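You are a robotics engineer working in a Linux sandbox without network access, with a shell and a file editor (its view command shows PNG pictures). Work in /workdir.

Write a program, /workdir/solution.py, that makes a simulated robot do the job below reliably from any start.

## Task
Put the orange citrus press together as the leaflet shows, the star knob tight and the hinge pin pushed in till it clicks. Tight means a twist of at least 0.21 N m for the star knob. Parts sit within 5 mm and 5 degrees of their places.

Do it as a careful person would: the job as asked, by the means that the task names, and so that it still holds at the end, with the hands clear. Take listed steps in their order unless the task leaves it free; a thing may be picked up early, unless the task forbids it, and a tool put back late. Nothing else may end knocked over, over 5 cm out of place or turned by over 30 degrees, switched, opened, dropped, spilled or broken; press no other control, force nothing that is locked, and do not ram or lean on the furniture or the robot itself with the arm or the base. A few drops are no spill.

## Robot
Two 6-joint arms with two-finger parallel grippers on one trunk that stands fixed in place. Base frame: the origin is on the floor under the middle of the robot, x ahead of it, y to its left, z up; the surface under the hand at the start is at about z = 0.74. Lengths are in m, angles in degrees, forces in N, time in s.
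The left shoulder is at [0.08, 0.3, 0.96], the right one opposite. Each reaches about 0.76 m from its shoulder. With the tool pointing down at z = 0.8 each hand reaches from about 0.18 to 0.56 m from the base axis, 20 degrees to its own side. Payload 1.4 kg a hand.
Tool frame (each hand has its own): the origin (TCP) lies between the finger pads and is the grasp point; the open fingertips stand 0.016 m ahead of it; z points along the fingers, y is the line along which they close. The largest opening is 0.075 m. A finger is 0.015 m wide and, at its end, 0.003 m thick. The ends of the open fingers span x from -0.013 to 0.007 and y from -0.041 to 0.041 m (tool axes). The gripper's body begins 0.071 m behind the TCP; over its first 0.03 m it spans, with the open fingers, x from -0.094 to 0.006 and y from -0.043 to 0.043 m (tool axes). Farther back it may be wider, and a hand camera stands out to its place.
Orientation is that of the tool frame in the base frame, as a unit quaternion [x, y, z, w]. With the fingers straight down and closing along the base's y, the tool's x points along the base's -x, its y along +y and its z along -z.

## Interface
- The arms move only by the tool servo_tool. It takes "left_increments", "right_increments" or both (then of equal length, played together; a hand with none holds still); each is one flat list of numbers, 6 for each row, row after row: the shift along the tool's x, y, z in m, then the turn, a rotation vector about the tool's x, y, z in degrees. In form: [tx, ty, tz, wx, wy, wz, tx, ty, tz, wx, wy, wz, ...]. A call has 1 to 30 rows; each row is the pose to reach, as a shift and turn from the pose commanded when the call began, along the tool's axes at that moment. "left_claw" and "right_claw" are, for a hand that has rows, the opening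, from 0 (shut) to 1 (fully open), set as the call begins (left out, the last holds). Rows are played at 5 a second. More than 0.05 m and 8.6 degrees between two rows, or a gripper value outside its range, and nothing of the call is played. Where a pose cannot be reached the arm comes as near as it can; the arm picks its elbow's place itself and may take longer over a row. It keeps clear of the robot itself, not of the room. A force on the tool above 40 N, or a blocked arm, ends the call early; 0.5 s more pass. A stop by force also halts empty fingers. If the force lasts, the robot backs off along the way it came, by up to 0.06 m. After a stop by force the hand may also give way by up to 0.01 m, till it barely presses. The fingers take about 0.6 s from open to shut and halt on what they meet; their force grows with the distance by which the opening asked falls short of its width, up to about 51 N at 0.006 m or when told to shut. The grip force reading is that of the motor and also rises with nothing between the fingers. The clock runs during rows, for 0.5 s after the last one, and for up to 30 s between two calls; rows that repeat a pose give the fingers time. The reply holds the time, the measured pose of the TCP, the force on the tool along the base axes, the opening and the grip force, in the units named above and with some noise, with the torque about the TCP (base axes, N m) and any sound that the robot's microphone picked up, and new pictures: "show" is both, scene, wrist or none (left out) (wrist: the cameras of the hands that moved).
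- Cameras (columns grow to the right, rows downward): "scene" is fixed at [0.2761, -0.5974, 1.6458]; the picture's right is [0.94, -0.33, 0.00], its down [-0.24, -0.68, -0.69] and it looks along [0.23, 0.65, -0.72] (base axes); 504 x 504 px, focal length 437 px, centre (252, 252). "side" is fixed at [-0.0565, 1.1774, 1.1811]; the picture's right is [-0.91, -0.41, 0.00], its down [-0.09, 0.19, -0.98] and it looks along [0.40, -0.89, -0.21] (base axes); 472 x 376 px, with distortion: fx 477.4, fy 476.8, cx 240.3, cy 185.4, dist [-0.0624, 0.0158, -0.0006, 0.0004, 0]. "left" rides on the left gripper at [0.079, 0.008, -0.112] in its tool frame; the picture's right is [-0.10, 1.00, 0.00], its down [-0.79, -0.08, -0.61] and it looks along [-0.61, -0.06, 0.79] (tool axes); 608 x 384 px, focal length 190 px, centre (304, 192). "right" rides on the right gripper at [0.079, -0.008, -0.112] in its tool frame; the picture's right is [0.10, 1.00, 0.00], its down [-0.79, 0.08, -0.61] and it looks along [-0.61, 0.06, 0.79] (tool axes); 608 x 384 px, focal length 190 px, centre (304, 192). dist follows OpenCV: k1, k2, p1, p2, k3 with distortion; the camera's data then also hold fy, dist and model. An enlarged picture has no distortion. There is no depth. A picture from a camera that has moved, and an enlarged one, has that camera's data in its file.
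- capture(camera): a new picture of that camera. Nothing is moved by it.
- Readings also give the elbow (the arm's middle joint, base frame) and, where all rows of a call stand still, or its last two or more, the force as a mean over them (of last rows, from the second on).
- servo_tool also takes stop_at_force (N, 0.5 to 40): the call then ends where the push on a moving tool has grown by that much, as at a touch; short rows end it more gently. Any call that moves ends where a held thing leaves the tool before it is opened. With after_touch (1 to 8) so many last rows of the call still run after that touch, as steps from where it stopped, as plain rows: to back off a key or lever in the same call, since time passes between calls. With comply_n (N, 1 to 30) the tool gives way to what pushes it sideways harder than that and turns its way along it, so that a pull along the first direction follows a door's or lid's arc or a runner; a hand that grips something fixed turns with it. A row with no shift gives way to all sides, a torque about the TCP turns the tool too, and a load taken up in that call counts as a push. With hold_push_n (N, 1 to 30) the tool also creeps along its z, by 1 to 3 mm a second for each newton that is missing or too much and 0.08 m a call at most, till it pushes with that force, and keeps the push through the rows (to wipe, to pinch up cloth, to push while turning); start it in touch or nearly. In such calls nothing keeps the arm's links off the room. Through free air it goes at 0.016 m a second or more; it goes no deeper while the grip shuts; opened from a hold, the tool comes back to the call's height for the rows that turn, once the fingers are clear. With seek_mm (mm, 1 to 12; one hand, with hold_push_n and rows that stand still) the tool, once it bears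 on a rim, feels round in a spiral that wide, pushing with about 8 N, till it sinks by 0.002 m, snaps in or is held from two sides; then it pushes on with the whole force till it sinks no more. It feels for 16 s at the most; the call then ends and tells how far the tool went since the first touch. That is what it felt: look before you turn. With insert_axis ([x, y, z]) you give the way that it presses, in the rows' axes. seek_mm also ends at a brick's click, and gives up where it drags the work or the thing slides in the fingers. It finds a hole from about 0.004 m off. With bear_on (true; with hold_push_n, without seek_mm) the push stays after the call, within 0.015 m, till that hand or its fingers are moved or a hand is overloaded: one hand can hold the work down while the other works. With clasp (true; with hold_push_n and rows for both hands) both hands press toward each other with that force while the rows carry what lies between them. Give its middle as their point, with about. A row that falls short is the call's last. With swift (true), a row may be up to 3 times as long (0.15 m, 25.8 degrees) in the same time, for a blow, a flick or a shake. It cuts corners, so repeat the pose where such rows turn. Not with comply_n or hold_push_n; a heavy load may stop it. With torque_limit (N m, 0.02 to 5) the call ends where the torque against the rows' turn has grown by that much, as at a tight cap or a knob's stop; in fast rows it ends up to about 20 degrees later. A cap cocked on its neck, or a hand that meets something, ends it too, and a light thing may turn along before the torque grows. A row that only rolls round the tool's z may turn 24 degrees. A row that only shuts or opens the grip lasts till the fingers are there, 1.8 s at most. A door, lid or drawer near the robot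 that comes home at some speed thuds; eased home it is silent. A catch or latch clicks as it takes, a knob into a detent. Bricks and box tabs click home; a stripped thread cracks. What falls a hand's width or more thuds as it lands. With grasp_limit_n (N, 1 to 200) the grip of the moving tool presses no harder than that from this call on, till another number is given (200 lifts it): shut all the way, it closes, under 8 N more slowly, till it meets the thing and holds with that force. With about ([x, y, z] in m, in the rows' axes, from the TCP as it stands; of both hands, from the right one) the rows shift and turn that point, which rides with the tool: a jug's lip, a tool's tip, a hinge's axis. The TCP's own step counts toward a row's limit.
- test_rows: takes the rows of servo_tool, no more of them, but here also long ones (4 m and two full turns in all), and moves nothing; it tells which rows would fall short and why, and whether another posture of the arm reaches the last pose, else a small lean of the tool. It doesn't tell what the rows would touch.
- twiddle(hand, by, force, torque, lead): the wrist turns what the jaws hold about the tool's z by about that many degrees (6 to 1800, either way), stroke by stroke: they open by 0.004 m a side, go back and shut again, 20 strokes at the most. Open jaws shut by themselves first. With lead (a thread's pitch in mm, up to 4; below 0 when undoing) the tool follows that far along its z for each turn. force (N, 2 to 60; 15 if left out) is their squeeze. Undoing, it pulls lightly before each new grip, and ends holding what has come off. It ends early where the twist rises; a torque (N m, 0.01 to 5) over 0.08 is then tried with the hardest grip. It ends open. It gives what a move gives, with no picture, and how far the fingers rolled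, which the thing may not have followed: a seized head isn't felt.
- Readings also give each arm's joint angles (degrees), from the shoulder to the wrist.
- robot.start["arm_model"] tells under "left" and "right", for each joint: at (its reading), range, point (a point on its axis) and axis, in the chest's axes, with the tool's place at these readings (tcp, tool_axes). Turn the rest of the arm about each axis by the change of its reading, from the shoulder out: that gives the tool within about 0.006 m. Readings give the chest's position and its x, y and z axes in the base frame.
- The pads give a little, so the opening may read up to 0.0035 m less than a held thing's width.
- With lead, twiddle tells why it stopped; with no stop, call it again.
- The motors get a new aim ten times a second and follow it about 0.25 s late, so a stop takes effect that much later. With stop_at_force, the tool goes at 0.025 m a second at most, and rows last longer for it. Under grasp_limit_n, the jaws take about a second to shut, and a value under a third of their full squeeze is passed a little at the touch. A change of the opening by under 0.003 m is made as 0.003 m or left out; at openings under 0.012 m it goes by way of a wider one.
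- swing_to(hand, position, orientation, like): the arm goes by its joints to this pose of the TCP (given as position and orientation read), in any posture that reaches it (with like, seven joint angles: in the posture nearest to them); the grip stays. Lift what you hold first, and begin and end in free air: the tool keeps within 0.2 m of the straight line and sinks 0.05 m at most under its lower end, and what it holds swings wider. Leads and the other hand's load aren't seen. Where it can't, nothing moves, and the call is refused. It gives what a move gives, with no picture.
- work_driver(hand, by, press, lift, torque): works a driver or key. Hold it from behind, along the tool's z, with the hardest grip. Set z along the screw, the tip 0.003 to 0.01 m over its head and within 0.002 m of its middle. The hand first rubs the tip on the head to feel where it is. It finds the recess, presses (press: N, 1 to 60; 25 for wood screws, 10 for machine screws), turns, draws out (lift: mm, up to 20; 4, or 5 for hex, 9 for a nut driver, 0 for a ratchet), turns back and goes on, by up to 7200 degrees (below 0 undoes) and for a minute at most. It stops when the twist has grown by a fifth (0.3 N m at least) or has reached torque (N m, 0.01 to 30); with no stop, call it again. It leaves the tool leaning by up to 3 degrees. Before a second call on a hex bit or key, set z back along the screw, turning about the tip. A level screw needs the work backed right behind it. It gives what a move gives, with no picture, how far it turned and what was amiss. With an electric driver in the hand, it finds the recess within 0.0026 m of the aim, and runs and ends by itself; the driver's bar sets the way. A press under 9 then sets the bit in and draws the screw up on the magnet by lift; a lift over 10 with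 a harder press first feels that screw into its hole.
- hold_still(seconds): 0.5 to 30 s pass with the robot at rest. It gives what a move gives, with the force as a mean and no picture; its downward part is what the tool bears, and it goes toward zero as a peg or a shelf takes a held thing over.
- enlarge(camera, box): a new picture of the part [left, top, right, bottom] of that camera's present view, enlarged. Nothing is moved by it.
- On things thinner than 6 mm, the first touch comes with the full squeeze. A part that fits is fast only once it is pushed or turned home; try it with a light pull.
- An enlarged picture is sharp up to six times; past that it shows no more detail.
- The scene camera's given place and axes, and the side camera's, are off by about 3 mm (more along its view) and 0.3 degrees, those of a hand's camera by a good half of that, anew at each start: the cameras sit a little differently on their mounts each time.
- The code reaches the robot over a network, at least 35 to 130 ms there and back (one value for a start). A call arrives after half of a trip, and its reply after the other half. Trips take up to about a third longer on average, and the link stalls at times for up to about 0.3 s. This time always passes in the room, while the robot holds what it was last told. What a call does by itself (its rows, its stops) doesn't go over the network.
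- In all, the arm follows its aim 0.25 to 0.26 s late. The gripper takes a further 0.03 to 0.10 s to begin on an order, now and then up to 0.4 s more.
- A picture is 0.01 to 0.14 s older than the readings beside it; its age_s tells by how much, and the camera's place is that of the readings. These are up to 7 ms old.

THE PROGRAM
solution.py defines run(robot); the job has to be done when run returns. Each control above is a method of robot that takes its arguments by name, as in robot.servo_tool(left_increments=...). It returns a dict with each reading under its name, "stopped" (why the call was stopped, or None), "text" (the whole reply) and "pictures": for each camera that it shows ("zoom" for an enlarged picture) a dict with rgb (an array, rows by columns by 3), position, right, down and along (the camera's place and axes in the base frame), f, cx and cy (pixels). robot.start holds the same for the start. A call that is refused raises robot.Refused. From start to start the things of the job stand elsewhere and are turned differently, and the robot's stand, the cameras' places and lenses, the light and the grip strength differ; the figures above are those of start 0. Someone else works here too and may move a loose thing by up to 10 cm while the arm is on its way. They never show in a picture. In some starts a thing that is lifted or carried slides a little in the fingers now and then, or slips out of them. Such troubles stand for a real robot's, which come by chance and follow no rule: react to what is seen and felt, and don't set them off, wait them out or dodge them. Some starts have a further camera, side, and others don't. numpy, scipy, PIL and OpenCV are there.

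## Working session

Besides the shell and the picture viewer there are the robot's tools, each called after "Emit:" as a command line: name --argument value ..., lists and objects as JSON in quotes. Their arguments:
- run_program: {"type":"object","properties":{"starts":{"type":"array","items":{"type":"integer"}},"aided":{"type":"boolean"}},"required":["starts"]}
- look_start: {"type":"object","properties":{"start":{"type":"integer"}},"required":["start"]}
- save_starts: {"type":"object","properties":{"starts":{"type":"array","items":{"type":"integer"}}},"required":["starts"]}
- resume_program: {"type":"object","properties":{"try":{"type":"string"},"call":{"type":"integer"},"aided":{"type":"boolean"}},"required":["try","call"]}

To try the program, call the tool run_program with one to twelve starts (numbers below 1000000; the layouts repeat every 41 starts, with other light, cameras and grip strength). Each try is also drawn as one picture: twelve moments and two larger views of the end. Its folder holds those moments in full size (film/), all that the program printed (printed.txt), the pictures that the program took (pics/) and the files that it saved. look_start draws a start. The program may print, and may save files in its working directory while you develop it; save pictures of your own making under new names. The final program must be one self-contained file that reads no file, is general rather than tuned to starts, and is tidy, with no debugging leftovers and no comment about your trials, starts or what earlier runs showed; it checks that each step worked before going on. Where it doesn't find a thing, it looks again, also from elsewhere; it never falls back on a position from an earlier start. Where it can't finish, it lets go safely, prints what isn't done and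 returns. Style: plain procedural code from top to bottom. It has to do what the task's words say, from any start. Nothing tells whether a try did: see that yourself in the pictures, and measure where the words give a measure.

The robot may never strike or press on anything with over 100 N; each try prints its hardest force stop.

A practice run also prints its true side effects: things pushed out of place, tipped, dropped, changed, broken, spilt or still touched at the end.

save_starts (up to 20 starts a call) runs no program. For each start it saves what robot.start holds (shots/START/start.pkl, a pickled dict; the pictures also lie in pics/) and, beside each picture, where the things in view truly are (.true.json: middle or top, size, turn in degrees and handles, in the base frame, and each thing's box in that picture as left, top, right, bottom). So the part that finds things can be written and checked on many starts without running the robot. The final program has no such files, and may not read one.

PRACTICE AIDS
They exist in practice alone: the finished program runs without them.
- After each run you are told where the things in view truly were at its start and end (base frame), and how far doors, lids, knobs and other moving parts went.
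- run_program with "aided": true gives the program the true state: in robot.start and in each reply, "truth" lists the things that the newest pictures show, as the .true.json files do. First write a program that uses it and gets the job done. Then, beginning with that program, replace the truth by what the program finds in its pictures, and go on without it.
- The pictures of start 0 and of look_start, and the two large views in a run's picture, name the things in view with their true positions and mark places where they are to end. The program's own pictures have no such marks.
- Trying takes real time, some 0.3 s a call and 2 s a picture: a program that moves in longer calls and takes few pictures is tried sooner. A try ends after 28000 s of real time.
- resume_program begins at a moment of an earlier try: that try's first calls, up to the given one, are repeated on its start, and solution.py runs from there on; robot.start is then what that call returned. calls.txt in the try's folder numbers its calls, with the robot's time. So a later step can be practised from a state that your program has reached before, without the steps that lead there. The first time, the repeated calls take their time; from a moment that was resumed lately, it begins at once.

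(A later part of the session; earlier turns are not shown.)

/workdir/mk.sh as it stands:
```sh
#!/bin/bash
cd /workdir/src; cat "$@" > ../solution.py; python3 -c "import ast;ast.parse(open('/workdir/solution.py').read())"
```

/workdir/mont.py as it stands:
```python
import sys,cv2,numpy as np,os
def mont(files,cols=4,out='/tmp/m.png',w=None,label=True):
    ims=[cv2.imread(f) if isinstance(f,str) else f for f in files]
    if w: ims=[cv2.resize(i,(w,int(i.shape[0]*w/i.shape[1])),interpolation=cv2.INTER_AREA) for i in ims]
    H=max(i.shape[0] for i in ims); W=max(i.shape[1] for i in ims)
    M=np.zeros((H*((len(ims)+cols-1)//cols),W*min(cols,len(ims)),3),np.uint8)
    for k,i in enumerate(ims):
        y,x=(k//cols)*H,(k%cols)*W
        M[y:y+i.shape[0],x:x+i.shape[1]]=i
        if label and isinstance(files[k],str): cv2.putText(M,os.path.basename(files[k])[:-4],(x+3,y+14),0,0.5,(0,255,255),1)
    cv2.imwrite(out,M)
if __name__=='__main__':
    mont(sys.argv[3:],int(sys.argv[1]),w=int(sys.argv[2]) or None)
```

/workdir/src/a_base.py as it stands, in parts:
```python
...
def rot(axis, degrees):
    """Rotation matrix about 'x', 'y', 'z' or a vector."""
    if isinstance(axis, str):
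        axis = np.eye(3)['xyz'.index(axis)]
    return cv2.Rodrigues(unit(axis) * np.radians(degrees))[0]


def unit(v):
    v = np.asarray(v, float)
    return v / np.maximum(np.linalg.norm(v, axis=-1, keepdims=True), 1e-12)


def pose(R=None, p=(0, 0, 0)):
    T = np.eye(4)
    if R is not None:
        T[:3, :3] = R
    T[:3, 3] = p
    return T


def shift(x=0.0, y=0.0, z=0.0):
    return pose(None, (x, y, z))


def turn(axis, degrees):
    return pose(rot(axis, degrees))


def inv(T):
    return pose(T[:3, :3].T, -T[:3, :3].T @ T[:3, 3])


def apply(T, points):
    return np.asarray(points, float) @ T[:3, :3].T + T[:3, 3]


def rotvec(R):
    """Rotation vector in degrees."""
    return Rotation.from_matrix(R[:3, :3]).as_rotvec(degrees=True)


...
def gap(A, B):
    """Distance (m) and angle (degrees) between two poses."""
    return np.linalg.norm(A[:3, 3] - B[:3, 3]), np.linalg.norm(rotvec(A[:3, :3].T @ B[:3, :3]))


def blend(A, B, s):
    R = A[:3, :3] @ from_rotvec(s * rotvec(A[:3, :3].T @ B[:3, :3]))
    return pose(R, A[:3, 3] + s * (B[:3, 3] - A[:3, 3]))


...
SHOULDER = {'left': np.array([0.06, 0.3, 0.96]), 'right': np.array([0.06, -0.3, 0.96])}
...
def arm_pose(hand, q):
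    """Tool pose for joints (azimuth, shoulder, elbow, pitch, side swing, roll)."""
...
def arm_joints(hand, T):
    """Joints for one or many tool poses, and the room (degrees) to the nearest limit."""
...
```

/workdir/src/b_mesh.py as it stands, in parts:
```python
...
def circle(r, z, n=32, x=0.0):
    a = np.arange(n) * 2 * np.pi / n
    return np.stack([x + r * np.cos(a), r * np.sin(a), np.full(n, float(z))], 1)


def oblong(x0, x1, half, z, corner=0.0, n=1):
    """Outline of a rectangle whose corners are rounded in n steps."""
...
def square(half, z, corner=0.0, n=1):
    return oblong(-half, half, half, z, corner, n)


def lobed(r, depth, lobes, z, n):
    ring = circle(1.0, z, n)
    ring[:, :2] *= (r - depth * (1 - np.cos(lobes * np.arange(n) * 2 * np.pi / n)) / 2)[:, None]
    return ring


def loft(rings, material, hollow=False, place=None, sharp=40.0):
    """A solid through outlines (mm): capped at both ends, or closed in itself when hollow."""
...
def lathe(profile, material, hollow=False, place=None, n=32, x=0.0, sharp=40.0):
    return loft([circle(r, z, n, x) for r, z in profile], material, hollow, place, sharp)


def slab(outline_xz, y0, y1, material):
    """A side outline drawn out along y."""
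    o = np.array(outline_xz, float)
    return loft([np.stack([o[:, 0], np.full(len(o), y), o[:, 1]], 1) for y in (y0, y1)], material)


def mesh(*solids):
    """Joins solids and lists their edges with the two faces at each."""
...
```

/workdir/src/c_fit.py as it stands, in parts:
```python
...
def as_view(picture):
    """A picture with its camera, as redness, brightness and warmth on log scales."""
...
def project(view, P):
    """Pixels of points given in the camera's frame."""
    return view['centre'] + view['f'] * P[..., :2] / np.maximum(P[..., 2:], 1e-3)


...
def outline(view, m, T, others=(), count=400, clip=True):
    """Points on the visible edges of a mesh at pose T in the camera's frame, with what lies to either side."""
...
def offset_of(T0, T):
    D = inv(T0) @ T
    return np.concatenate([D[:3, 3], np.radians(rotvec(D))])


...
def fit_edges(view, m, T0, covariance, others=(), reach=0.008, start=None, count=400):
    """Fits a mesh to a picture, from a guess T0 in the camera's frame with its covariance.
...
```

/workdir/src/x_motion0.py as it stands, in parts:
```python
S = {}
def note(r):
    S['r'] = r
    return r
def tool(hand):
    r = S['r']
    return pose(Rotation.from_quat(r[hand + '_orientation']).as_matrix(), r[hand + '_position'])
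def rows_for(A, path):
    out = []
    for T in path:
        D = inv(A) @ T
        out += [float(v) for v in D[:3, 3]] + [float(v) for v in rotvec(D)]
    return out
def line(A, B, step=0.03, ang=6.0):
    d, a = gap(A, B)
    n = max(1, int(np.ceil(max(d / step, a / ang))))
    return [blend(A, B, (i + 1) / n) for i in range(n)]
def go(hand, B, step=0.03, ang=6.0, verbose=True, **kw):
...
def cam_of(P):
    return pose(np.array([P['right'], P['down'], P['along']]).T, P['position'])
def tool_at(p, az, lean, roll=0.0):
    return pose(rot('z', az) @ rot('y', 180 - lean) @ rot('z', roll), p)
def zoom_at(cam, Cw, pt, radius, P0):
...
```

View /tmp/m.png

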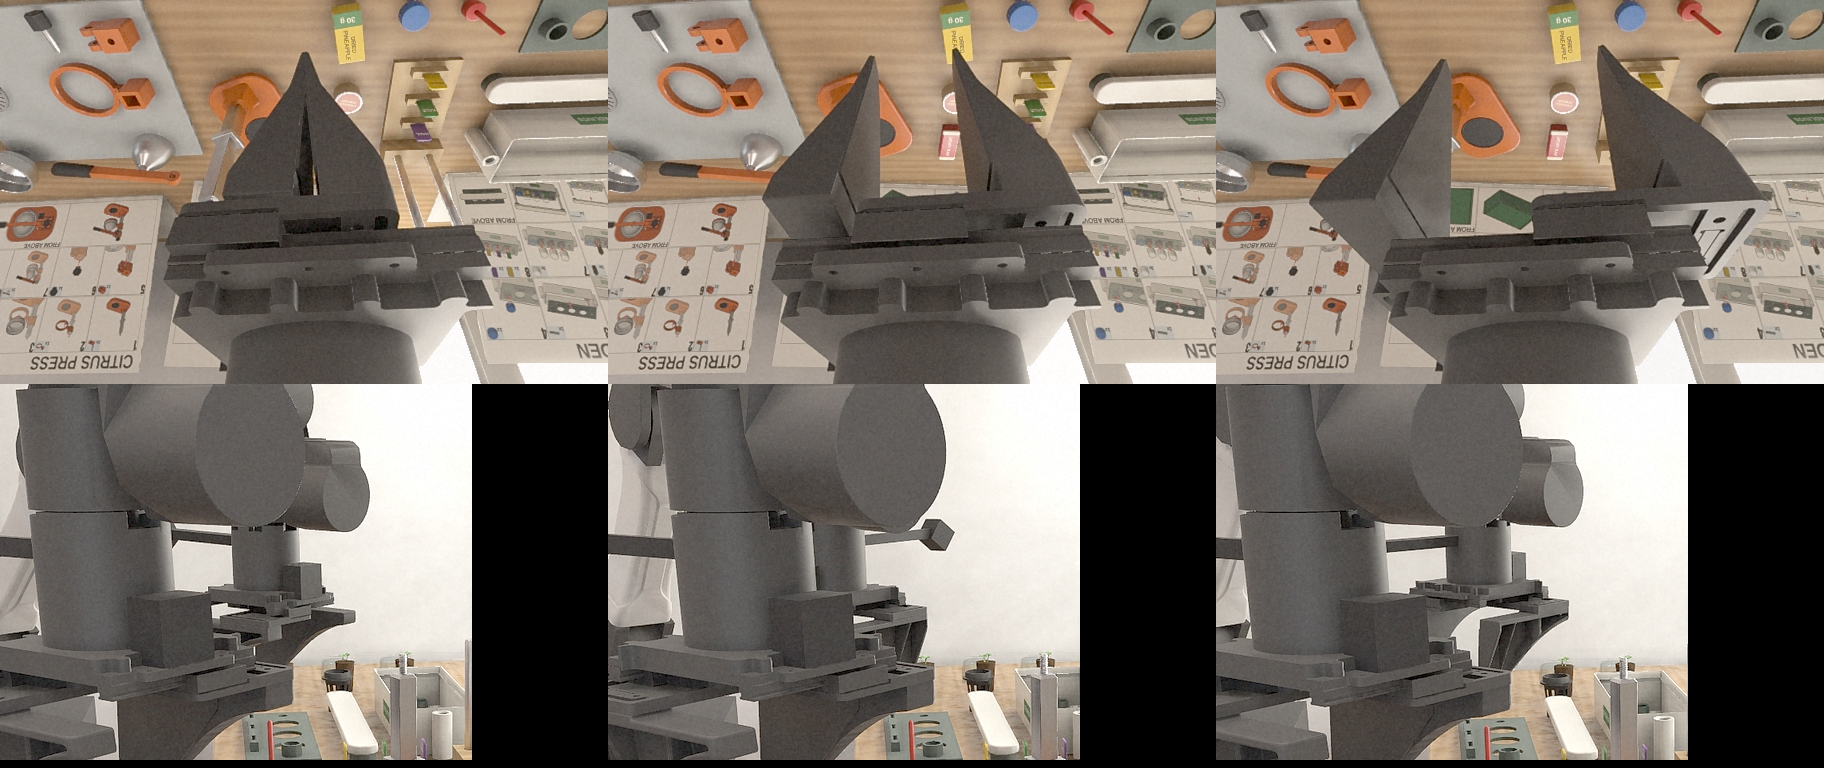

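```bash
cd /workdir; cat > src/d_parts.py <<'E'


# ---------------------------------------------------------------- the parts (outlines in mm)

ALONG_X, ALONG_Y = turn('y', 90), turn('x', -90)


def fork_ear(y0, y1):
    a = np.radians(np.linspace(-90, 90, 11))
    outer = np.vstack([[15, 11], np.stack([30 + 10.4 * np.cos(a), 21.3 + 10.4 * np.sin(a)], 1), [15, 31.6], [15, 21.3]])
    a = np.concatenate([[-2.4], a, [2.4, np.pi]])
    inner = np.stack([30 + 4.2 * np.cos(a), 21.3 + 4.2 * np.sin(a)], 1)
    return loft([np.stack([o[:, 0], np.full(len(o), y), o[:, 1]], 1)
                 for o, y in ((outer, y0), (outer, y1), (inner, y1), (inner, y0))], ORANGE, hollow=True)


def stand_foot(inset, z):
    return oblong(-33 + inset, 148.7 - inset, 57.9 - inset, z, 39.6 - inset, 6)


def stud_hole(z):
    return circle(4.6, z, 16) @ rot('z', -11.25)


MESH = {
    'stand': mesh(
        loft([stand_foot(2.5, 3), stand_foot(0, 5.5), stand_foot(0, 12.6), stand_foot(1.3, 15.6), stand_foot(4.3, 17)],
             ORANGE, sharp=60),
        lathe([(36.2, 17), (36.2, 17.5)], BLACK, x=85),
        loft([square(23.7, 17, 5, 3), square(17, 30, 4, 3), square(16.8, 46, 3, 3)], ORANGE),
        loft([square(9.8, 46), square(9.8, 196.6), square(8.2, 200)], STEEL, sharp=20),
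        loft([square(16, 105.7, 1.5), square(16, 112, 1.5)], STEEL),
        lathe([(3.7, 200), (3.7, 218), (2.2, 220)], STEEL, n=12, sharp=60)),
    'ring': mesh(
        loft([square(16.5, 0, 4, 3), square(16.5, 36, 4, 3), square(10.2, 36, 0.01, 3), square(10.2, 0, 0.01, 3)],
             ORANGE, hollow=True),
        lathe([(49.2, 0), (49.2, 11.6), (41.1, 11.6), (41.1, 0)], ORANGE, hollow=True, n=48, x=85),
        slab([(15.5, 0.6), (37.3, 0.6), (37.3, 10.1), (15.5, 30.2)], -6.8, 6.8, ORANGE)),
    'funnel': mesh(
        lathe([(15.6, 0), (15.6, 8), (39.5, 20.5), (39.5, 32.5), (47, 32.5), (47, 50), (45, 50), (45, 35), (37.7, 35),
               (37.7, 23), (14.1, 9), (14.1, 0)], STEEL, hollow=True, n=40)),
    'cone': mesh(
        lathe([(43, 1.7), (43, 2)], STEEL, n=48),
        lathe([(24.6, 2), (24.2, 13.5), (20.6, 21.5), (15.3, 29.5), (6.9, 36.5), (1, 41)], STEEL, n=24, sharp=100),
        *[loft([oblong(28.3, 39, 1.2, 1.9), oblong(28.3, 39, 1.2, 2.02)], BLACK, place=turn('z', 15 * k))
          for k in range(24)]),
    'head': mesh(
        loft([square(16.1, 0, 2.6, 3), square(16.1, 28.3, 2.6, 3)], ORANGE),
        loft([square(16.5, 28.3, 1, 3), square(16.5, 36, 1, 3), stud_hole(36), stud_hole(28.3)], ORANGE, hollow=True),
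        fork_ear(6.6, 14.6), fork_ear(-14.6, -6.6),
        loft([oblong(15, 39, 14.5, 0), oblong(15, 39, 14.5, 9.5)], ORANGE)),
    'knob': mesh(
        loft([lobed(15.5, 2.6, 6, 9.2, 36), lobed(15.9, 2.6, 6, 9.6, 36), lobed(15.9, 2.6, 6, 20.4, 36),
              lobed(13.3, 2.6, 6, 23, 36)], BLACK),
        lathe([(9.8, 0), (9.8, 9.2)], BLACK, n=20)),
    'lever': mesh(
        lathe([(10.4, -6), (10.4, 6), (4.1, 6), (4.1, -6)], ORANGE, hollow=True, place=ALONG_Y, n=20),
        loft([oblong(5.5, 132.5, 5.6, -6.9), oblong(5.5, 132.5, 5.6, 7.1)], ORANGE),
        lathe([(9.3, 131.4), (10.4, 132.5), (11.1, 187.2), (7.6, 190.8)], BLACK, place=ALONG_X, n=16, sharp=60),
        lathe([(37.5, -62), (35.6, -52), (32.5, -42), (27.4, -32), (17.7, -22), (5.2, -15.8), (5.2, -6.9)], STEEL,
              n=24, x=55)),
    'pin': mesh(
        loft([circle(10.1, -21.5, 6), circle(11.1, -20.5, 6), circle(11.1, -1, 6), circle(10.1, 0, 6)], BLACK,
             place=ALONG_X @ turn('z', 30)),
        lathe([(3.6, 0), (3.6, 30), (1.3, 36.8)], STEEL, place=ALONG_X, n=12, sharp=60)),
}
E
cat > dev.py <<'E'
import sys,os,json,pickle,glob,time
sys.path.insert(0,'/workdir')
from mont import mont
def load(*names):
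    for f in names: exec(compile(open(f'/workdir/src/{f}.py').read(),f'/workdir/src/{f}.py','exec'),globals())
load('a_base','b_mesh','c_fit','d_parts')
np.set_printoptions(precision=3,suppress=True,linewidth=200)
TN=dict(ring='ring arm',head='fork head',lever='press lever',pin='hinge pin',knob='star knob',cone='reamer cone',funnel='juice funnel',stand='citrus press stand')
def true_pose(n,t):
    m=MESH[n]; lo=m['V'].min(0); lo[2]=0 if n in('stand','cone') else lo[2]; c=(m['V'].max(0)+lo)/2
    return pose(rot('z',t['yaw']+(90 if n=='pin' else 0)),t['centre'])@shift(*-c)
def dots(img,view,m,T,others=(),M=None,count=300,col=None):
    s=outline(view,m,T,others,count)
    if s is None: return img
    uv=project(view,apply(T,s['points']))
    if M is not None: uv=uv@M[:,:2].T+M[:,2]
    for (u,v),r,b in zip(uv,s['red'],s['bright']):
        cv2.circle(img,(int(round(u*16)),int(round(v*16))),10,col or ((0,255,0) if r else (255,255,0) if b else (255,0,255)),-1,cv2.LINE_AA,4)
    return img
def show(view,m,T,others=(),out=330):
    uv=project(view,apply(T,m['V'])); c=(uv.max(0)+uv.min(0))/2; h=(uv.max(0)-uv.min(0)).max()/2*1.1
    M=np.array([[out/2/h,0,out/2-c[0]*out/2/h],[0,out/2/h,out/2-c[1]*out/2/h]])
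    return dots(cv2.warpAffine(view['rgb'][...,::-1],M,(out,out),flags=cv2.INTER_CUBIC),view,m,T,others,M)
def load_pic(path):
    j=json.load(open(path[:-4]+'.json')); j['rgb']=cv2.imread(path)[...,::-1].copy(); return j
def cov(p,a): return np.diag(np.concatenate([np.broadcast_to(p,3),np.radians(np.broadcast_to(a,3))])**2)
def rpose(r,h): return pose(Rotation.from_quat(r[h+'_orientation']).as_matrix(),r[h+'_position'])
E
cat > an1.py <<'E'
from dev import *
L=pickle.load(open('runs/007_start4/log.pkl','rb'))
F=[l for l in L if l[0]=='finger' and l[1]=='left']
v=as_view(F[0][3]); X=inv(rpose(F[0][2],'left'))@v['camera']
def tri(obs,side):
    A=[];b=[]
    for l,o in zip(F,obs):
        if o is None: continue
        d=unit(X[:3,:3]@np.append((np.array(o)-v['centre'])/v['f'],1)); c=X[:3,3]-[0,side*l[2]['left_gripper_width']/2,0]
        P=np.eye(3)-np.outer(d,d); A.append(P); b.append(P@c)
    return (1000*np.linalg.lstsq(np.vstack(A),np.hstack(b),rcond=None)[0]).round(1)
print('R tip',tri([(305,53),(347,48),(386,45)],1),'L tip',tri([(305,53),(265,57),(229,60)],-1))
print('R outer',tri([(397,200),(472,200),(549,198)],1),'R inner',tri([(318,197),(392,193),(469,190)],1))
print('L outer',tri([(223,195),(155,197),(94,202)],-1),'L inner',tri([(293,162),(227,165),(167,170)],-1))
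print('R outer top',tri([(378,150),(435,147),(497,143)],1))
# hand errors
out=[]
for run in ('4','45','86'):
    L=pickle.load(open(f'runs/007_start{run}/log.pkl','rb')); tr=json.load(open(f'runs/007_start{run}/truth.json'))
    W={n:true_pose(n,tr[TN[n]]) for n in ('ring','head','lever','stand','pin')}
    for n in ('ring','head','lever','stand'):
        v=as_view([l for l in L if l[0]=='scene' and l[1]==TN[n]][0][3]); Tc=inv(v['camera'])@W[n]
        T,I,sc=fit_edges(v,MESH[n],Tc,cov(.006,[.3,.3,1]),reach=.012)
        print(run,n,'%.2f'%sc,offset_of(Tc,T)*[1000,1000,1000,57.3,57.3,57.3])
    # one joint mesh of the board's parts, in the ring's frame
    ms=[(MESH[n],inv(W['ring'])@W[n]) for n in ('ring','head','lever','pin','stand')]
    off=np.cumsum([0]+[len(m['V']) for m,_ in ms]); fo=np.cumsum([0]+[len(m['F']) for m,_ in ms])
    J=dict(V=np.concatenate([apply(T,m['V']) for m,T in ms]),F=np.concatenate([m['F']+o for (m,_),o in zip(ms,off)]),N=np.concatenate([m['N']@T[:3,:3].T for m,T in ms]),material=np.concatenate([m['material'] for m,_ in ms]),E=np.concatenate([m['E']+o for (m,_),o in zip(ms,off)]),faces=np.concatenate([m['faces']+o for (m,_),o in zip(ms,fo)]),sharp=np.concatenate([m['sharp'] for m,_ in ms]))
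    for l in L:
        if l[0]!='look': continue
        v=as_view(l[3]); Tc=inv(v['camera'])@W['ring']; Tt=rpose(l[2],l[1]); X=inv(Tt)@v['camera']
        best=None
        for dx in (-1,0,1):
          for dy in (-1,0,1):
            r=fit_edges(v,J,Tc,cov(.03,6),reach=.014,start=shift(dx*.015,dy*.015,0)@Tc,count=300)
            if best is None or r[2]>best[2]: best=r
        T,I,sc=fit_edges(v,J,best[0],cov(.03,6),reach=.004,count=600)
        true=W['ring']@inv(T)@inv(X); q=arm_joints(l[1],Tt)[0]; dq=arm_joints(l[1],true)[0]-q
        out.append((run,l[1],sc,Tt,true,q))
        if run=='4': print(l[1],'%.2f'%sc,q.round(0),'dp',((true-Tt)[:3,3]*1000).round(1),'dr',rotvec(true[:3,:3]@Tt[:3,:3].T).round(1),'dq',dq.round(1))
pickle.dump(out,open('err.pkl','wb'))
E
python3 an1.py
```

```text
R tip [12.   2.4  5.1] L tip [9.5 1.8 8.5]
R outer [  8.6  25.7 -71.1] R inner [ 12.9   5.3 -70.8]
L outer [ 11.1 -20.9 -67.1] L inner [ 13.6  -1.4 -59.5]
R outer top [  4.7  25.  -49.9]
4 ring 0.89 [ 1.237  3.773 -8.838  0.036  0.048 -0.087]
4 head 0.83 [ 2.233  1.937 -7.147  0.037 -0.039  0.19 ]
4 lever 0.78 [ 1.58   3.164 -7.653  0.018 -0.463 -0.357]
4 stand 0.75 [ 2.45  -1.738 -8.656 -0.303  0.078  0.324]
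left 0.74 [-46.  53.  36.  65.  10. 104.] dp [-5.4  7.3 -9.7] dr [-0.1  1.   2.6] dq [-0.1 -3.9  9.2 -5.2 -0.4 -2.8]
left 0.71 [-47.  30.  97.  15.   4. -39.] dp [ 4.7  2.8 -6.8] dr [0.4 2.  1.8] dq [ 0.8  1.6 -1.5  1.5  0.3 -1.5]
left 0.74 [ -52.   38.   62.   66.   -3. -112.] dp [ 6.   8.4 -7.8] dr [0.3 1.1 2.4] dq [ 1.2 -0.2  1.9 -0.7  0.3 -1.3]
left 0.77 [-48.  57.  37.  83.   1. 112.] dp [-3.1  7.8 -9. ] dr [0.6 1.1 2.6] dq [ 0.4 -1.1  4.  -1.7  0.3 -2.3]
left 0.79 [-59.  50.  41.  74.  -2.  27.] dp [-0.4  3.3 -9. ] dr [0.9 0.8 2.6] dq [ 0.2  0.6  0.9 -0.2 -0.4 -2.4]
left 0.64 [-46.  45.  52.  68.  -6. -61.] dp [ 3.6  2.9 -7. ] dr [0.4 1.  2.2] dq [ 0.6  1.2 -0.6  0.6  0.1 -1.7]
left 0.74 [-48.  36.  84.  23.   4.  98.] dp [ -2.3   7.4 -12.4] dr [-0.1  1.3  2.4] dq [ 0.1 -0.   2.4 -1.7 -0.6 -2.4]
left 0.71 [-45.  35.  73.  38. -11. -72.] dp [ 4.7  4.4 -7.7] dr [-0.2  1.6  1.7] dq [ 0.9  1.1 -0.5  0.6  0.7 -1.4]
left 0.80 [-57.  38.  59.  58.   1.   2.] dp [ 1.9  2.1 -7. ] dr [1.  1.3 2.4] dq [ 0.4  1.6 -1.3  1.3 -0.3 -2.1]
left 0.69 [-43.  26.  91.  35.   0. -74.] dp [ 4.2  3.5 -7.1] dr [0.3 1.6 1.9] dq [ 0.8  1.3 -0.6  0.7  0.3 -1.4]
left 0.70 [-53.  41.  54.  54. -12. -62.] dp [ 5.9  4.  -7.6] dr [0.1 1.4 2. ] dq [ 0.9  1.2 -0.7  0.8  0.4 -1.5]
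left 0.72 [ -54.   31.   88.   26.  -15. -103.] dp [ 7.6  7.2 -8.6] dr [-0.   1.6  1.7] dq [ 1.3  0.9  0.1  0.3  0.9 -1.1]
left 0.81 [-55.  45.  63.  70.   0.  91.] dp [-1.6  8.  -7.8] dr [0.5 0.9 2.9] dq [ 0.5 -0.2  2.  -0.9  0.4 -2.4]
left 0.79 [-52.  48.  36.  67.   6. -15.] dp [ 0.1  0.9 -6.3] dr [0.7 1.5 2.1] dq [ 0.1  1.4 -1.4  1.3 -0.3 -2.1]
right 0.77 [ 29.  -7. 137.  17.  11.  90.] dp [-2.7  0.2  2.6] dr [-0.2 -0.3 -0.4] dq [ 0.7 -0.9  0.2  0.7  0.9  0.7]
right 0.73 [30.  9. 93. 48.  1. 52.] dp [-2.8  0.   1. ] dr [-0.6 -0.5 -0.8] dq [ 0.7 -0.7  0.5  0.1  1.4  1. ]
right 0.78 [ 31.  27.  84.  53.   8. -52.] dp [-6.4  1.8  1.8] dr [-1.1 -1.1 -0.8] dq [ 1.3 -1.1  1.6 -0.7  2.1  1.6]
right 0.75 [30. 14. 96. 47.  8. 67.] dp [-2.1  1.9  0.7] dr [-0.8 -0.4 -0.6] dq [ 0.9 -0.2 -0.   0.4  1.3  1. ]
right 0.80 [ 35. -17. 127.  34.   7. 103.] dp [-2.1 -2.2  2.7] dr [-0.  -0.4 -0.5] dq [ 0.2 -1.   0.3  0.5  0.6  0.4]
right 0.74 [ 21.  14.  89.  44.  -3. -24.] dp [-6.   2.6  1.5] dr [-0.7 -0.4 -0.6] dq [ 1.2 -1.1  1.  -0.1  1.6  1.1]
right 0.77 [ 26.   1. 123.  27. -13. -30.] dp [-3.5 -2.3  0.8] dr [-0.8 -0.4 -0.9] dq [ 0.6 -1.1  0.8  0.   1.5  0.9]
right 0.75 [  23.   -1.  102.   60.   -7. -107.] dp [-5.  -0.5  2.4] dr [-0.7 -0.5 -0.6] dq [ 0.9 -1.2  0.8  0.1  1.3  1.1]
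right 0.81 [20.  8. 98. 48.  8. 45.] dp [-5.8  4.   1.7] dr [-0.7 -1.  -0.7] dq [ 1.6 -1.4  1.3 -0.4  1.9  1.6]
right 0.72 [ 27.  12. 107.  49.   5. -52.] dp [-3.8 -1.1  3.1] dr [-0.9 -0.6 -0.8] dq [ 0.7 -0.8  0.5  0.4  1.3  1.2]
right 0.63 [31. 21. 82. 69. -2.  8.] dp [-2.9  0.7  0.1] dr [-1.  -0.8 -0.7] dq [ 0.9 -0.7  0.9 -0.4  1.5  1.4]
right 0.75 [ 32.   8. 125.  10.  11.  78.] dp [-1.8 -0.7  0.7] dr [-0.4 -0.2 -0.6] dq [ 0.5 -0.5  0.3  0.4  1.   0.6]
right 0.76 [ 14.  20.  97.  39.  -7. -13.] dp [-4.1  0.9  2.4] dr [-0.7 -0.2 -0.6] dq [ 0.6 -1.   0.7  0.1  1.1  0.8]
right 0.67 [ 18.   5. 109.  45. -11. -12.] dp [-3.4 -1.   1.4] dr [-0.8 -0.4 -0.8] dq [ 0.6 -1.   0.7  0.   1.3  0.9]
45 ring 0.48 [ 0.148  1.679 -2.908  0.004  0.049 -0.39 ]
45 head 0.03 [-2.21  -4.523  1.787  0.006 -0.005 -0.062]
45 lever 0.72 [ 0.236  1.533 -3.494  0.22  -0.117 -0.495]
45 stand 0.78 [ 2.596  0.991 -3.466 -0.182 -0.077 -0.057]
86 ring 0.02 [-0.622 -1.291 -0.027 -0.003 -0.003  0.057]
86 head 0.01 [-5.98  -1.838  7.274 -0.001 -0.008 -0.079]
86 lever 0.42 [ 0.388 -0.944 -5.629  0.205 -0.223 -0.109]
86 stand 0.13 [-3.541 -0.09  -2.581  0.046  0.111 -0.284]
```

```bash
cd /workdir; cat > an2.py <<'E'
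from dev import *
O=pickle.load(open('err.pkl','rb'))
def feats(hand,q):
    T=arm_pose(hand,q); cols=[]
    for j in range(6):
        d=np.zeros(6); d[j]=.01; T2=arm_pose(hand,q+d)
        cols.append(np.concatenate([(T2-T)[:3,3],np.radians(rotvec(T2[:3,:3]@T[:3,:3].T))])/.01)
    Jq=np.array(cols).T
    a2,a3,pit=np.radians([q[1],q[1]+q[2]-13.75,q[1:4].sum()])
    g4=np.sin(pit)*np.cos(np.radians(q[4]))*0.1; g3=0.252*np.sin(a3)*1.5+g4; g2=g3+.264*np.sin(a2)*2.5
    g5=np.sin(np.radians(q[4]))*np.cos(pit)
    R=T[:3,:3]
    tool_t=np.vstack([R*.001,np.zeros((3,3))]); tool_r=np.vstack([np.zeros((3,3)),R*np.radians(1)])
    base_t=np.vstack([np.eye(3)*.001,np.zeros((3,3))])
    base_r=np.vstack([np.cross(np.eye(3),T[:3,3]-SHOULDER[hand]).T,np.eye(3)])*np.radians(1)
    return dict(q=Jq,sag=np.stack([Jq[:,1]*g2,Jq[:,2]*g3,Jq[:,3]*g4*5,Jq[:,4]*g5],1),tt=tool_t,tr=tool_r[:,:2],bt=base_t,br=base_r[:,:2],scale=Jq*np.radians(q))
for run in ('4','45','86'):
  for hand in ('left','right'):
    D=[o for o in O if o[0]==run and o[1]==hand and o[2]>.55]
    y=np.array([np.concatenate([(o[4]-o[3])[:3,3],np.radians(rotvec(o[4][:3,:3]@o[3][:3,:3].T))]) for o in D])
    Wt=np.array([1000]*3+[57.3*3]*3)
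    print(run,hand,len(D),'mean',y.mean(0)*[1000,1000,1000,57.3,57.3,57.3],'sd',y.std(0)*[1000,1000,1000,57.3,57.3,57.3])
    for keys in (['q'],['q','tt','tr'],['q','sag','tt','tr'],['q','sag','tt','tr','bt','br'],['q','sag','tt','tr','bt','br','scale']):
        A=np.array([np.hstack([feats(hand,o[5])[k] for k in keys]) for o in D])
        AA=(A*Wt[:,None]).reshape(-1,A.shape[2]); x=np.linalg.solve(AA.T@AA+.01*np.eye(A.shape[2]),AA.T@(y*Wt).ravel())
        res=(y-A@x)*[1000,1000,1000,57.3,57.3,57.3]
        print('   ',len(keys),np.sqrt((res**2).mean(0)).round(2),x.round(1) if len(keys)<=4 else '')
E
python3 an2.py
```

```text
4 left 14 mean [ 1.859  4.995 -8.124  0.347  1.297  2.247] sd [3.837 2.473 1.528 0.369 0.336 0.369]
    1 [3.24 1.76 1.   0.3  0.32 0.28] [ 0.6  0.8  0.1  0.4  0.1 -2. ]
    3 [1.54 0.9  0.64 0.17 0.24 0.24] [ 0.6 -0.2  1.   0.3  0.1 -1.9 -2.6 -1.7  4.5 -0.2  0.2]
    4 [1.43 0.84 0.62 0.19 0.27 0.23] [ 0.6 -0.5  0.9  0.3  0.1 -1.9  0.2  0.2  1.5  0.4 -2.6 -1.8  6.4 -0.2  0.1]
    6 [0.94 0.64 0.68 0.14 0.23 0.2 ] 
    7 [0.76 0.61 0.57 0.13 0.23 0.15] 
4 right 14 mean [-3.748  0.313  1.632 -0.682 -0.51  -0.667] sd [1.449 1.757 0.868 0.284 0.271 0.145]
    1 [1.19 1.38 1.27 0.17 0.23 0.23] [ 0.8 -0.8  0.6  0.1  1.4  1.1]
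    3 [1.28 1.15 1.04 0.15 0.21 0.21] [ 0.7 -0.5  0.9 -0.6  1.3  0.9  0.   1.  -3.3  0.1  0.1]
    4 [1.12 1.15 0.71 0.19 0.22 0.21] [ 0.8 -1.4  1.5 -0.3  1.3  1.   1.2 -1.8  1.2  1.1 -0.1  0.8 -0.8  0.1 -0. ]
    6 [1.06 0.89 0.57 0.15 0.23 0.13] 
    7 [0.88 0.88 0.43 0.17 0.19 0.12] 
45 left 14 mean [ 0.288  6.774 -5.512  0.294  1.252  2.049] sd [1.986 1.105 1.006 0.38  0.37  0.426]
    1 [2.02 1.16 0.6  0.23 0.31 0.33] [ 0.6 -0.1  1.1  0.2  0.2 -1.7]
    3 [1.75 1.   0.63 0.15 0.22 0.25] [ 0.5 -0.4  1.3  0.2  0.1 -1.7 -1.   0.6  1.4 -0.1  0.3]
    4 [1.65 0.94 0.56 0.18 0.25 0.25] [ 0.5 -1.1  1.6  0.2  0.1 -1.7  0.5 -0.8  1.8  0.8 -1.   0.6  3.7 -0.1  0.3]
    6 [1.11 0.7  0.55 0.13 0.19 0.2 ] 
    7 [0.79 0.58 0.45 0.1  0.18 0.17] 
45 right 14 mean [-1.167  1.978  0.01  -0.686 -0.477 -0.944] sd [1.571 1.905 0.812 0.34  0.321 0.12 ]
    1 [1.33 1.55 0.77 0.19 0.28 0.21] [ 0.9 -0.1  0.2 -0.2  1.6  1.4]
    3 [1.22 1.25 0.79 0.16 0.2  0.19] [ 0.8 -0.2  0.5 -0.5  1.4  1.3 -1.2  0.6 -1.1  0.2  0.1]
    4 [1.11 1.27 0.62 0.17 0.21 0.19] [ 0.9 -0.8  0.4 -0.4  1.4  1.3  0.8 -0.1  0.9  0.7 -1.3  0.5  0.5  0.2  0. ]
    6 [1.07 0.98 0.54 0.15 0.24 0.11] 
    7 [0.93 0.96 0.39 0.17 0.19 0.11] 
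86 left 14 mean [ 0.02   7.2   -5.055  0.152  1.381  2.216] sd [1.509 1.802 1.127 0.507 0.372 0.463]
    1 [1.87 1.35 0.7  0.27 0.28 0.34] [ 0.6 -0.3  1.2  0.3  0.3 -1.9]
    3 [1.63 0.97 0.6  0.15 0.22 0.24] [ 0.6 -0.3  1.1  0.3  0.2 -1.9  1.5  0.5  0.4  0.2  0.3]
    4 [1.5  0.93 0.55 0.17 0.25 0.23] [ 0.6 -1.1  0.9  0.3  0.2 -1.9  0.6  0.6  1.7  0.7  1.4  0.4  2.9  0.2  0.3]
    6 [0.92 0.7  0.51 0.14 0.2  0.19] 
    7 [0.68 0.57 0.41 0.1  0.2  0.17] 
86 right 14 mean [-0.724 -0.887 -0.475 -0.823 -0.368 -0.727] sd [1.095 1.671 0.943 0.383 0.313 0.148]
    1 [1.12 1.55 0.87 0.28 0.27 0.24] [ 0.5 -0.1  0.3 -0.   1.3  0.7]
    3 [1.2  1.27 0.89 0.22 0.25 0.21] [ 0.5 -0.1  0.5 -0.4  1.3  0.7 -0.7 -0.3 -1.1  0.1  0.2]
    4 [1.09 1.3  0.66 0.19 0.24 0.21] [ 0.5 -1.   0.8 -0.3  1.3  0.8  1.1 -1.   1.9  0.6 -0.7 -0.4  1.3  0.1  0.2]
    6 [1.03 0.99 0.57 0.17 0.26 0.14] 
    7 [0.91 1.01 0.49 0.18 0.21 0.15] 
```

```bash
cd /workdir
cat > src/exp4.py <<'E'

def jmove(hand, T):
    q0, q1 = arm_joints(hand, tool(hand))[0], arm_joints(hand, T)[0]
    N = int(np.abs(q1 - q0).max() / 5) + 2
    path = [arm_pose(hand, q0 + (q1 - q0) * (i + 1) / N) for i in range(N)]
    A = tool(hand)
    while path:
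        note(S['robot'].servo_tool(**{hand + '_increments': rows_for(A, path[:30])})); A = path[:30][-1]; path = path[30:]
def run(robot):
    import json, pickle
    S['robot'] = robot; note(robot.start)
    out = open('log.txt', 'w')
    jmove('right', arm_pose('right', [-135, -10, 110, 75, 0, 0]))
    print(S['r']['text'], file=out)
    go('left', tool_at((0.3, 0.2, 1.0), 0, 0), verbose=False)
    def probe(name, path):
        r = robot.test_rows(left_increments=rows_for(tool('left'), path))
        print(name, r['text'][:200], file=out)
    for y in (0.05, 0.2):
      for z in (0.77, 0.8, 0.83, 0.87):
        for az, lean, roll in ((0, 0, 0), (0, 30, 0), (-30, 0, 60)):
            probe((y, z, az, lean, roll), [tool_at((0.36 - 0.008 * i, y, z), az, lean, roll) for i in range(29)])
    probe('down', [tool_at((0.12, 0.05, 0.95 - 0.004 * i), 0, 0) for i in range(29)])
    log = []
    for roll, c in ((-45, 1), (45, 1), (45, 0)):
        jmove('left', tool_at((0.33, 0.0, 0.93), -45, 0, roll))
        go('left', tool_at((0.33, 0.0, 0.93), -45, 0, roll), verbose=False, left_claw=c)
        note(robot.hold_still(seconds=1))
        P0 = robot.start['pictures']['side']
        P = zoom_at('side', cam_of(P0), apply(tool('left'), [-.01, 0, -.07]), 0.11, P0)
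        log.append(('side', 'left', {k: v for k, v in S['r'].items() if k != 'pictures'}, P))
        P = zoom_at('side', cam_of(P0), apply(tool('left'), [-.01, 0, -.15]), 0.22, P0)
        log.append(('side', 'left', {k: v for k, v in S['r'].items() if k != 'pictures'}, P))
    # settling
    rng = np.random.default_rng(0)
    for mode in range(3):
        for k in range(6):
            B = tool_at(np.array((0.36, 0.03, 0.95)) + rng.uniform(-.01, .01, 3), -20, 15, 60)
            errs = []
            for it in range(4):
                A = tool('left'); path = line(A, B, 0.02, 4)
                if it and mode == 1: path = [blend(A, B, 0.6)]
                if mode == 2:
                    path += [B @ shift(*(a * np.array([1, 1, 1]))) @ turn([1, 1, 1], a * 250) for a in (.003, -.002, .0013, -.0008, .0004, 0)]
                note(robot.servo_tool(left_increments=rows_for(A, path)))
                errs.append(((tool('left') - B)[:3, 3] * 1000).round(1).tolist() + [round(float(gap(tool('left'), B)[1]), 1)])
            print(mode, errs, file=out)
    pickle.dump(log, open('log.pkl', 'wb'))
E
./mk.sh a_base.py x_motion0.py exp4.py
```

```text
(no output)
```

Emit:
run_program --starts '[4]'

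```text
start 4: the program ran to its end; ended at 115 s after 115 calls; force stops 0; side effects: none; picture: runs/008_start4/film.png
truly, at the start (base frame, m): citrus press stand middle [0.552, 0.111, 0.85], turned 21.0 degrees; ring arm middle [0.475, -0.119, 0.767], turned -89.0 degrees; juice funnel middle [0.624, -0.351, 0.774], turned -40.0 degrees; reamer cone middle [0.472, -0.325, 0.769], turned 85.0 degrees; fork head middle [0.38, -0.059, 0.767], turned -89.0 degrees; press lever middle [0.607, -0.126, 0.786], turned -100.0 degrees; star knob middle [0.367, -0.282, 0.76], turned -69.0 degrees; hinge pin middle [0.376, -0.147, 0.759], turned -89.0 degrees; dried pineapple packet middle [0.4, 0.255, 0.753], turned -82.0 degrees; parts board middle [0.491, -0.19, 0.744], turned -89.0 degrees; filler cap middle [0.38, 0.34, 0.749], turned -90.0 degrees; candied ginger tin middle [0.51, 0.258, 0.753], turned -105.0 degrees; chard marker middle [0.465, 0.375, 0.775], turned -90.0 degrees; level float middle [0.375, 0.415, 0.781], turned -90.0 degrees; vent cap middle [0.52, -0.425, 0.75], turned -90.0 degrees; kale marker middle [0.515, 0.375, 0.775], turned -90.0 degrees
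truly, at the end (base frame, m): citrus press stand middle [0.552, 0.111, 0.85], turned 21.0 degrees; ring arm middle [0.475, -0.119, 0.767], turned -89.0 degrees; juice funnel middle [0.624, -0.351, 0.774], turned -40.0 degrees; reamer cone middle [0.472, -0.325, 0.769], turned 85.0 degrees; fork head middle [0.38, -0.059, 0.767], turned -89.0 degrees; press lever middle [0.607, -0.126, 0.786], turned -100.0 degrees; star knob middle [0.367, -0.282, 0.76], turned -69.0 degrees; hinge pin middle [0.376, -0.147, 0.759], turned -89.0 degrees; dried pineapple packet middle [0.4, 0.255, 0.753], turned -82.0 degrees; candied ginger tin middle [0.51, 0.258, 0.753], turned -105.0 degrees; parts board middle [0.491, -0.19, 0.744], turned -89.0 degrees; filler cap middle [0.38, 0.34, 0.749], turned -90.0 degrees; berry bar middle [0.615, 0.25, 0.75], turned -96.0 degrees; chard marker middle [0.465, 0.375, 0.775], turned -90.0 degrees; kale marker middle [0.515, 0.375, 0.775], turned -90.0 degrees; level float middle [0.375, 0.415, 0.781], turned -90.0 degrees
```

```bash
cd /workdir; R=$(ls -d runs/* | tail -1); sed -e 's/left hand would fall short: row \([0-9]*\)[0-9, ]*(row [0-9]*:/\1/' -e 's/; no clear.*//' $R/log.txt | cut -c1-150 | grep -v '^left_\|^chest'; python3 - <<E
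from dev import *
L=pickle.load(open('$R/log.pkl','rb'))
ims=[]
for k,l in enumerate(L):
    if k in (1,5): continue
    v=as_view(l[3]); T=inv(v['camera'])@rpose(l[2],'left')
    im=cv2.resize(np.clip(255*(v['rgb'][...,::-1]/255.)**.6,0,255).astype(np.uint8),None,fx=2,fy=2,interpolation=cv2.INTER_CUBIC)
    ax=0 if abs(T[2,0])<abs(T[2,1]) else 1
    st=20 if k!=3 else 40
    for a in range(-120,121,st):
        for z in range(-280 if k==3 else -160,21,st):
            p=np.zeros(3); p[ax]=a/1000; p[2]=z/1000
            if ax==1: p[0]=-0.0
            u=(project(v,apply(T,p))*2).astype(int); cv2.circle(im,tuple(u.tolist()),2,(0,0,255) if a==0 or z==0 else (0,255,255),-1)
            if z==20 or (k==3 and z==0): cv2.putText(im,'xy'[ax]+str(a),tuple(u.tolist()),0,.4,(255,0,0))
    ims.append(im)
mont(ims,2)
E
```

```text
time_s: 8.0
right_position: [-0.0835, -0.4439, 0.9935]
right_orientation: [0.925, 0.378, -0.039, 0.018]
right_wrist_force: [-1.3, -2.9, 0.7]
right_ft_torque: [-0.02, -0.01, -0.02]
right_gripper_width: 0.0749
right_gripper_force: 0.1
right_joint angles: [-135.2, -9.8, 0.0, 109.8, 75.1, 89.8, 0.3]
right_elbow: [0.0781, -0.282, 1.22]
right joints allow a turn about the tool's z of: [90.0, -130.0]
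(0.05, 0.77, 0, 0, 0) 25 the arm would meet the robot's body; short by 0.004 m and 0.0 degrees
(0.05, 0.77, 0, 30, 0) 8 the arm would meet the robot's body; short by 0.01 m and 0.0 degrees; no cl
(0.05, 0.77, -30, 0, 60) 18 the arm would meet the robot's body; short by 0.004 m and 0.0 degrees
(0.05, 0.8, 0, 0, 0) 25 the arm would meet the robot's body; short by 0.004 m and 0.0 degrees
(0.05, 0.8, 0, 30, 0) 8 the arm would meet the robot's body; short by 0.01 m and 0.0 degrees; no cl
(0.05, 0.8, -30, 0, 60) 18 the arm would meet the robot's body; short by 0.004 m and 0.0 degrees
(0.05, 0.83, 0, 0, 0) 25 the arm would meet the robot's body; short by 0.004 m and 0.0 degrees
(0.05, 0.83, 0, 30, 0) 23 the arm would meet the robot's body; short by 0.004 m and 0.0 degrees
(0.05, 0.83, -30, 0, 60) 20 the arm would meet the robot's body; short by 0.009 m and 0.0 degrees
(0.05, 0.87, 0, 0, 0) 25 the arm would meet the robot's body; short by 0.004 m and 0.0 degrees
(0.05, 0.87, 0, 30, 0) 26 the arm would meet the robot's body; short by 0.005 m and 0.0 degrees
(0.05, 0.87, -30, 0, 60) 21 the arm would meet the robot's body; short by 0.006 m and 0.0 degrees
(0.2, 0.77, 0, 0, 0) 24 the arm would meet the robot's body; short by 0.008 m and 0.0 degrees
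(0.2, 0.77, 0, 30, 0) 8 the arm would meet the robot's body; short by 0.01 m and 0.0 degrees; no cl
(0.2, 0.77, -30, 0, 60) 18 the arm would meet the robot's body; short by 0.004 m and 0.0 degrees
(0.2, 0.8, 0, 0, 0) 25 the arm would meet the robot's body; short by 0.004 m and 0.0 degrees
(0.2, 0.8, 0, 30, 0) 8 the arm would meet the robot's body; short by 0.01 m and 0.0 degrees; no cl
(0.2, 0.8, -30, 0, 60) 18 the arm would meet the robot's body; short by 0.004 m and 0.0 degrees
(0.2, 0.83, 0, 0, 0) 25 the arm would meet the robot's body; short by 0.004 m and 0.0 degrees
(0.2, 0.83, 0, 30, 0) 17 the arm would meet the robot's body; short by 0.004 m and 0.0 degrees
(0.2, 0.83, -30, 0, 60) 20 the arm would meet the robot's body; short by 0.008 m and 0.0 degrees
(0.2, 0.87, 0, 0, 0) 25 the arm would meet the robot's body; short by 0.003 m and 0.0 degrees
(0.2, 0.87, 0, 30, 0) 26 the arm would meet the robot's body; short by 0.005 m and 0.0 degrees
(0.2, 0.87, -30, 0, 60) 21 the arm would meet the robot's body; short by 0.005 m and 0.0 degrees
down 21 the arm would meet the robot's body; short by 0.005 m and 0.0 degrees
0 [[-1.3, -0.1, 0.2, 0.4], [0.1, 0.1, 0.2, 0.3], [0.6, -0.3, 0.2, 0.3], [0.5, -0.4, 0.2, 0.3]]
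0 [[1.6, -0.8, -0.7, 0.3], [0.7, 0.6, 0.9, 0.3], [-1.7, 0.2, -0.2, 0.2], [-0.3, 0.0, 0.1, 0.4]]
0 [[-1.2, 0.9, 0.8, 0.3], [0.9, 0.1, 0.4, 0.1], [0.7, -0.3, 0.1, 0.3], [-0.1, -0.9, -0.3, 0.1]]
0 [[-0.4, 0.7, 0.2, 0.5], [0.2, 0.4, -0.6, 0.2], [0.5, -0.5, -0.2, 0.2], [-0.0, -0.6, -0.5, 0.1]]
0 [[-0.4, 0.6, 0.4, 0.5], [-0.0, -0.9, 0.0, 0.1], [0.3, -0.6, 0.3, 0.1], [-0.3, 0.6, -1.1, 0.3]]
0 [[-0.5, 0.3, -0.6, 0.3], [0.6, -0.4, 1.6, 0.6], [0.3, 0.3, -0.1, 0.2], [0.2, 0.4, -0.3, 0.2]]
1 [[0.3, 1.1, -0.2, 0.4], [0.1, -0.4, 0.2, 0.3], [0.3, -0.9, 0.4, 0.2], [-0.2, -0.3, -0.2, 0.4]]
1 [[-0.9, -0.1, -2.4, 0.3], [-0.4, -0.7, -0.4, 0.2], [-0.1, -0.3, -0.0, 0.2], [-0.2, -0.2, -0.1, 0.2]]
1 [[-1.2, -0.3, 1.4, 0.6], [0.9, 1.1, 1.2, 0.2], [0.5, 0.5, 0.3, 0.2], [-0.0, 0.0, 0.3, 0.2]]
1 [[-0.5, 0.2, 1.1, 0.3], [-0.6, 0.8, -0.7, 0.4], [0.8, -0.4, -0.8, 0.3], [-0.3, 0.2, -1.9, 0.3]]
1 [[0.2, -0.4, 3.2, 0.2], [-0.2, -0.6, 0.1, 0.3], [0.0, -0.6, 0.1, 0.2], [-0.5, 0.4, -1.3, 0.1]]
1 [[0.4, -0.9, -0.9, 0.3], [0.5, -0.9, -0.9, 0.3], [-0.6, -0.0, 2.6, 0.2], [-0.4, 0.8, 1.7, 0.2]]
2 [[1.2, 0.4, -1.4, 0.2], [0.3, 0.0, -0.1, 0.3], [-0.1, 0.0, 0.0, 0.1], [0.3, 0.6, -0.2, 0.2]]
2 [[0.2, -0.9, 1.2, 0.3], [0.3, -0.6, -0.4, 0.2], [-0.7, 1.6, -1.1, 0.2], [0.9, -0.9, 0.8, 0.2]]
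2 [[-0.9, 0.3, -0.5, 0.3], [0.0, -0.5, 0.2, 0.1], [0.4, -0.2, 0.3, 0.2], [-0.3, 0.6, -0.1, 0.2]]
2 [[-0.1, -0.0, 0.4, 0.2], [-0.6, -0.5, -1.0, 0.1], [0.7, 0.8, 1.1, 0.2], [-0.8, -0.9, 0.1, 0.1]]
2 [[0.7, 0.1, -0.6, 0.2], [-0.1, 0.6, -0.4, 0.2], [0.1, 0.3, 0.3, 0.2], [0.0, -0.4, 0.7, 0.3]]
2 [[-0.3, -1.0, 0.1, 0.2], [-0.3, 1.1, -1.5, 0.3], [0.7, -0.6, 2.2, 0.5], [-1.1, 0.4, -1.5, 0.3]]
```

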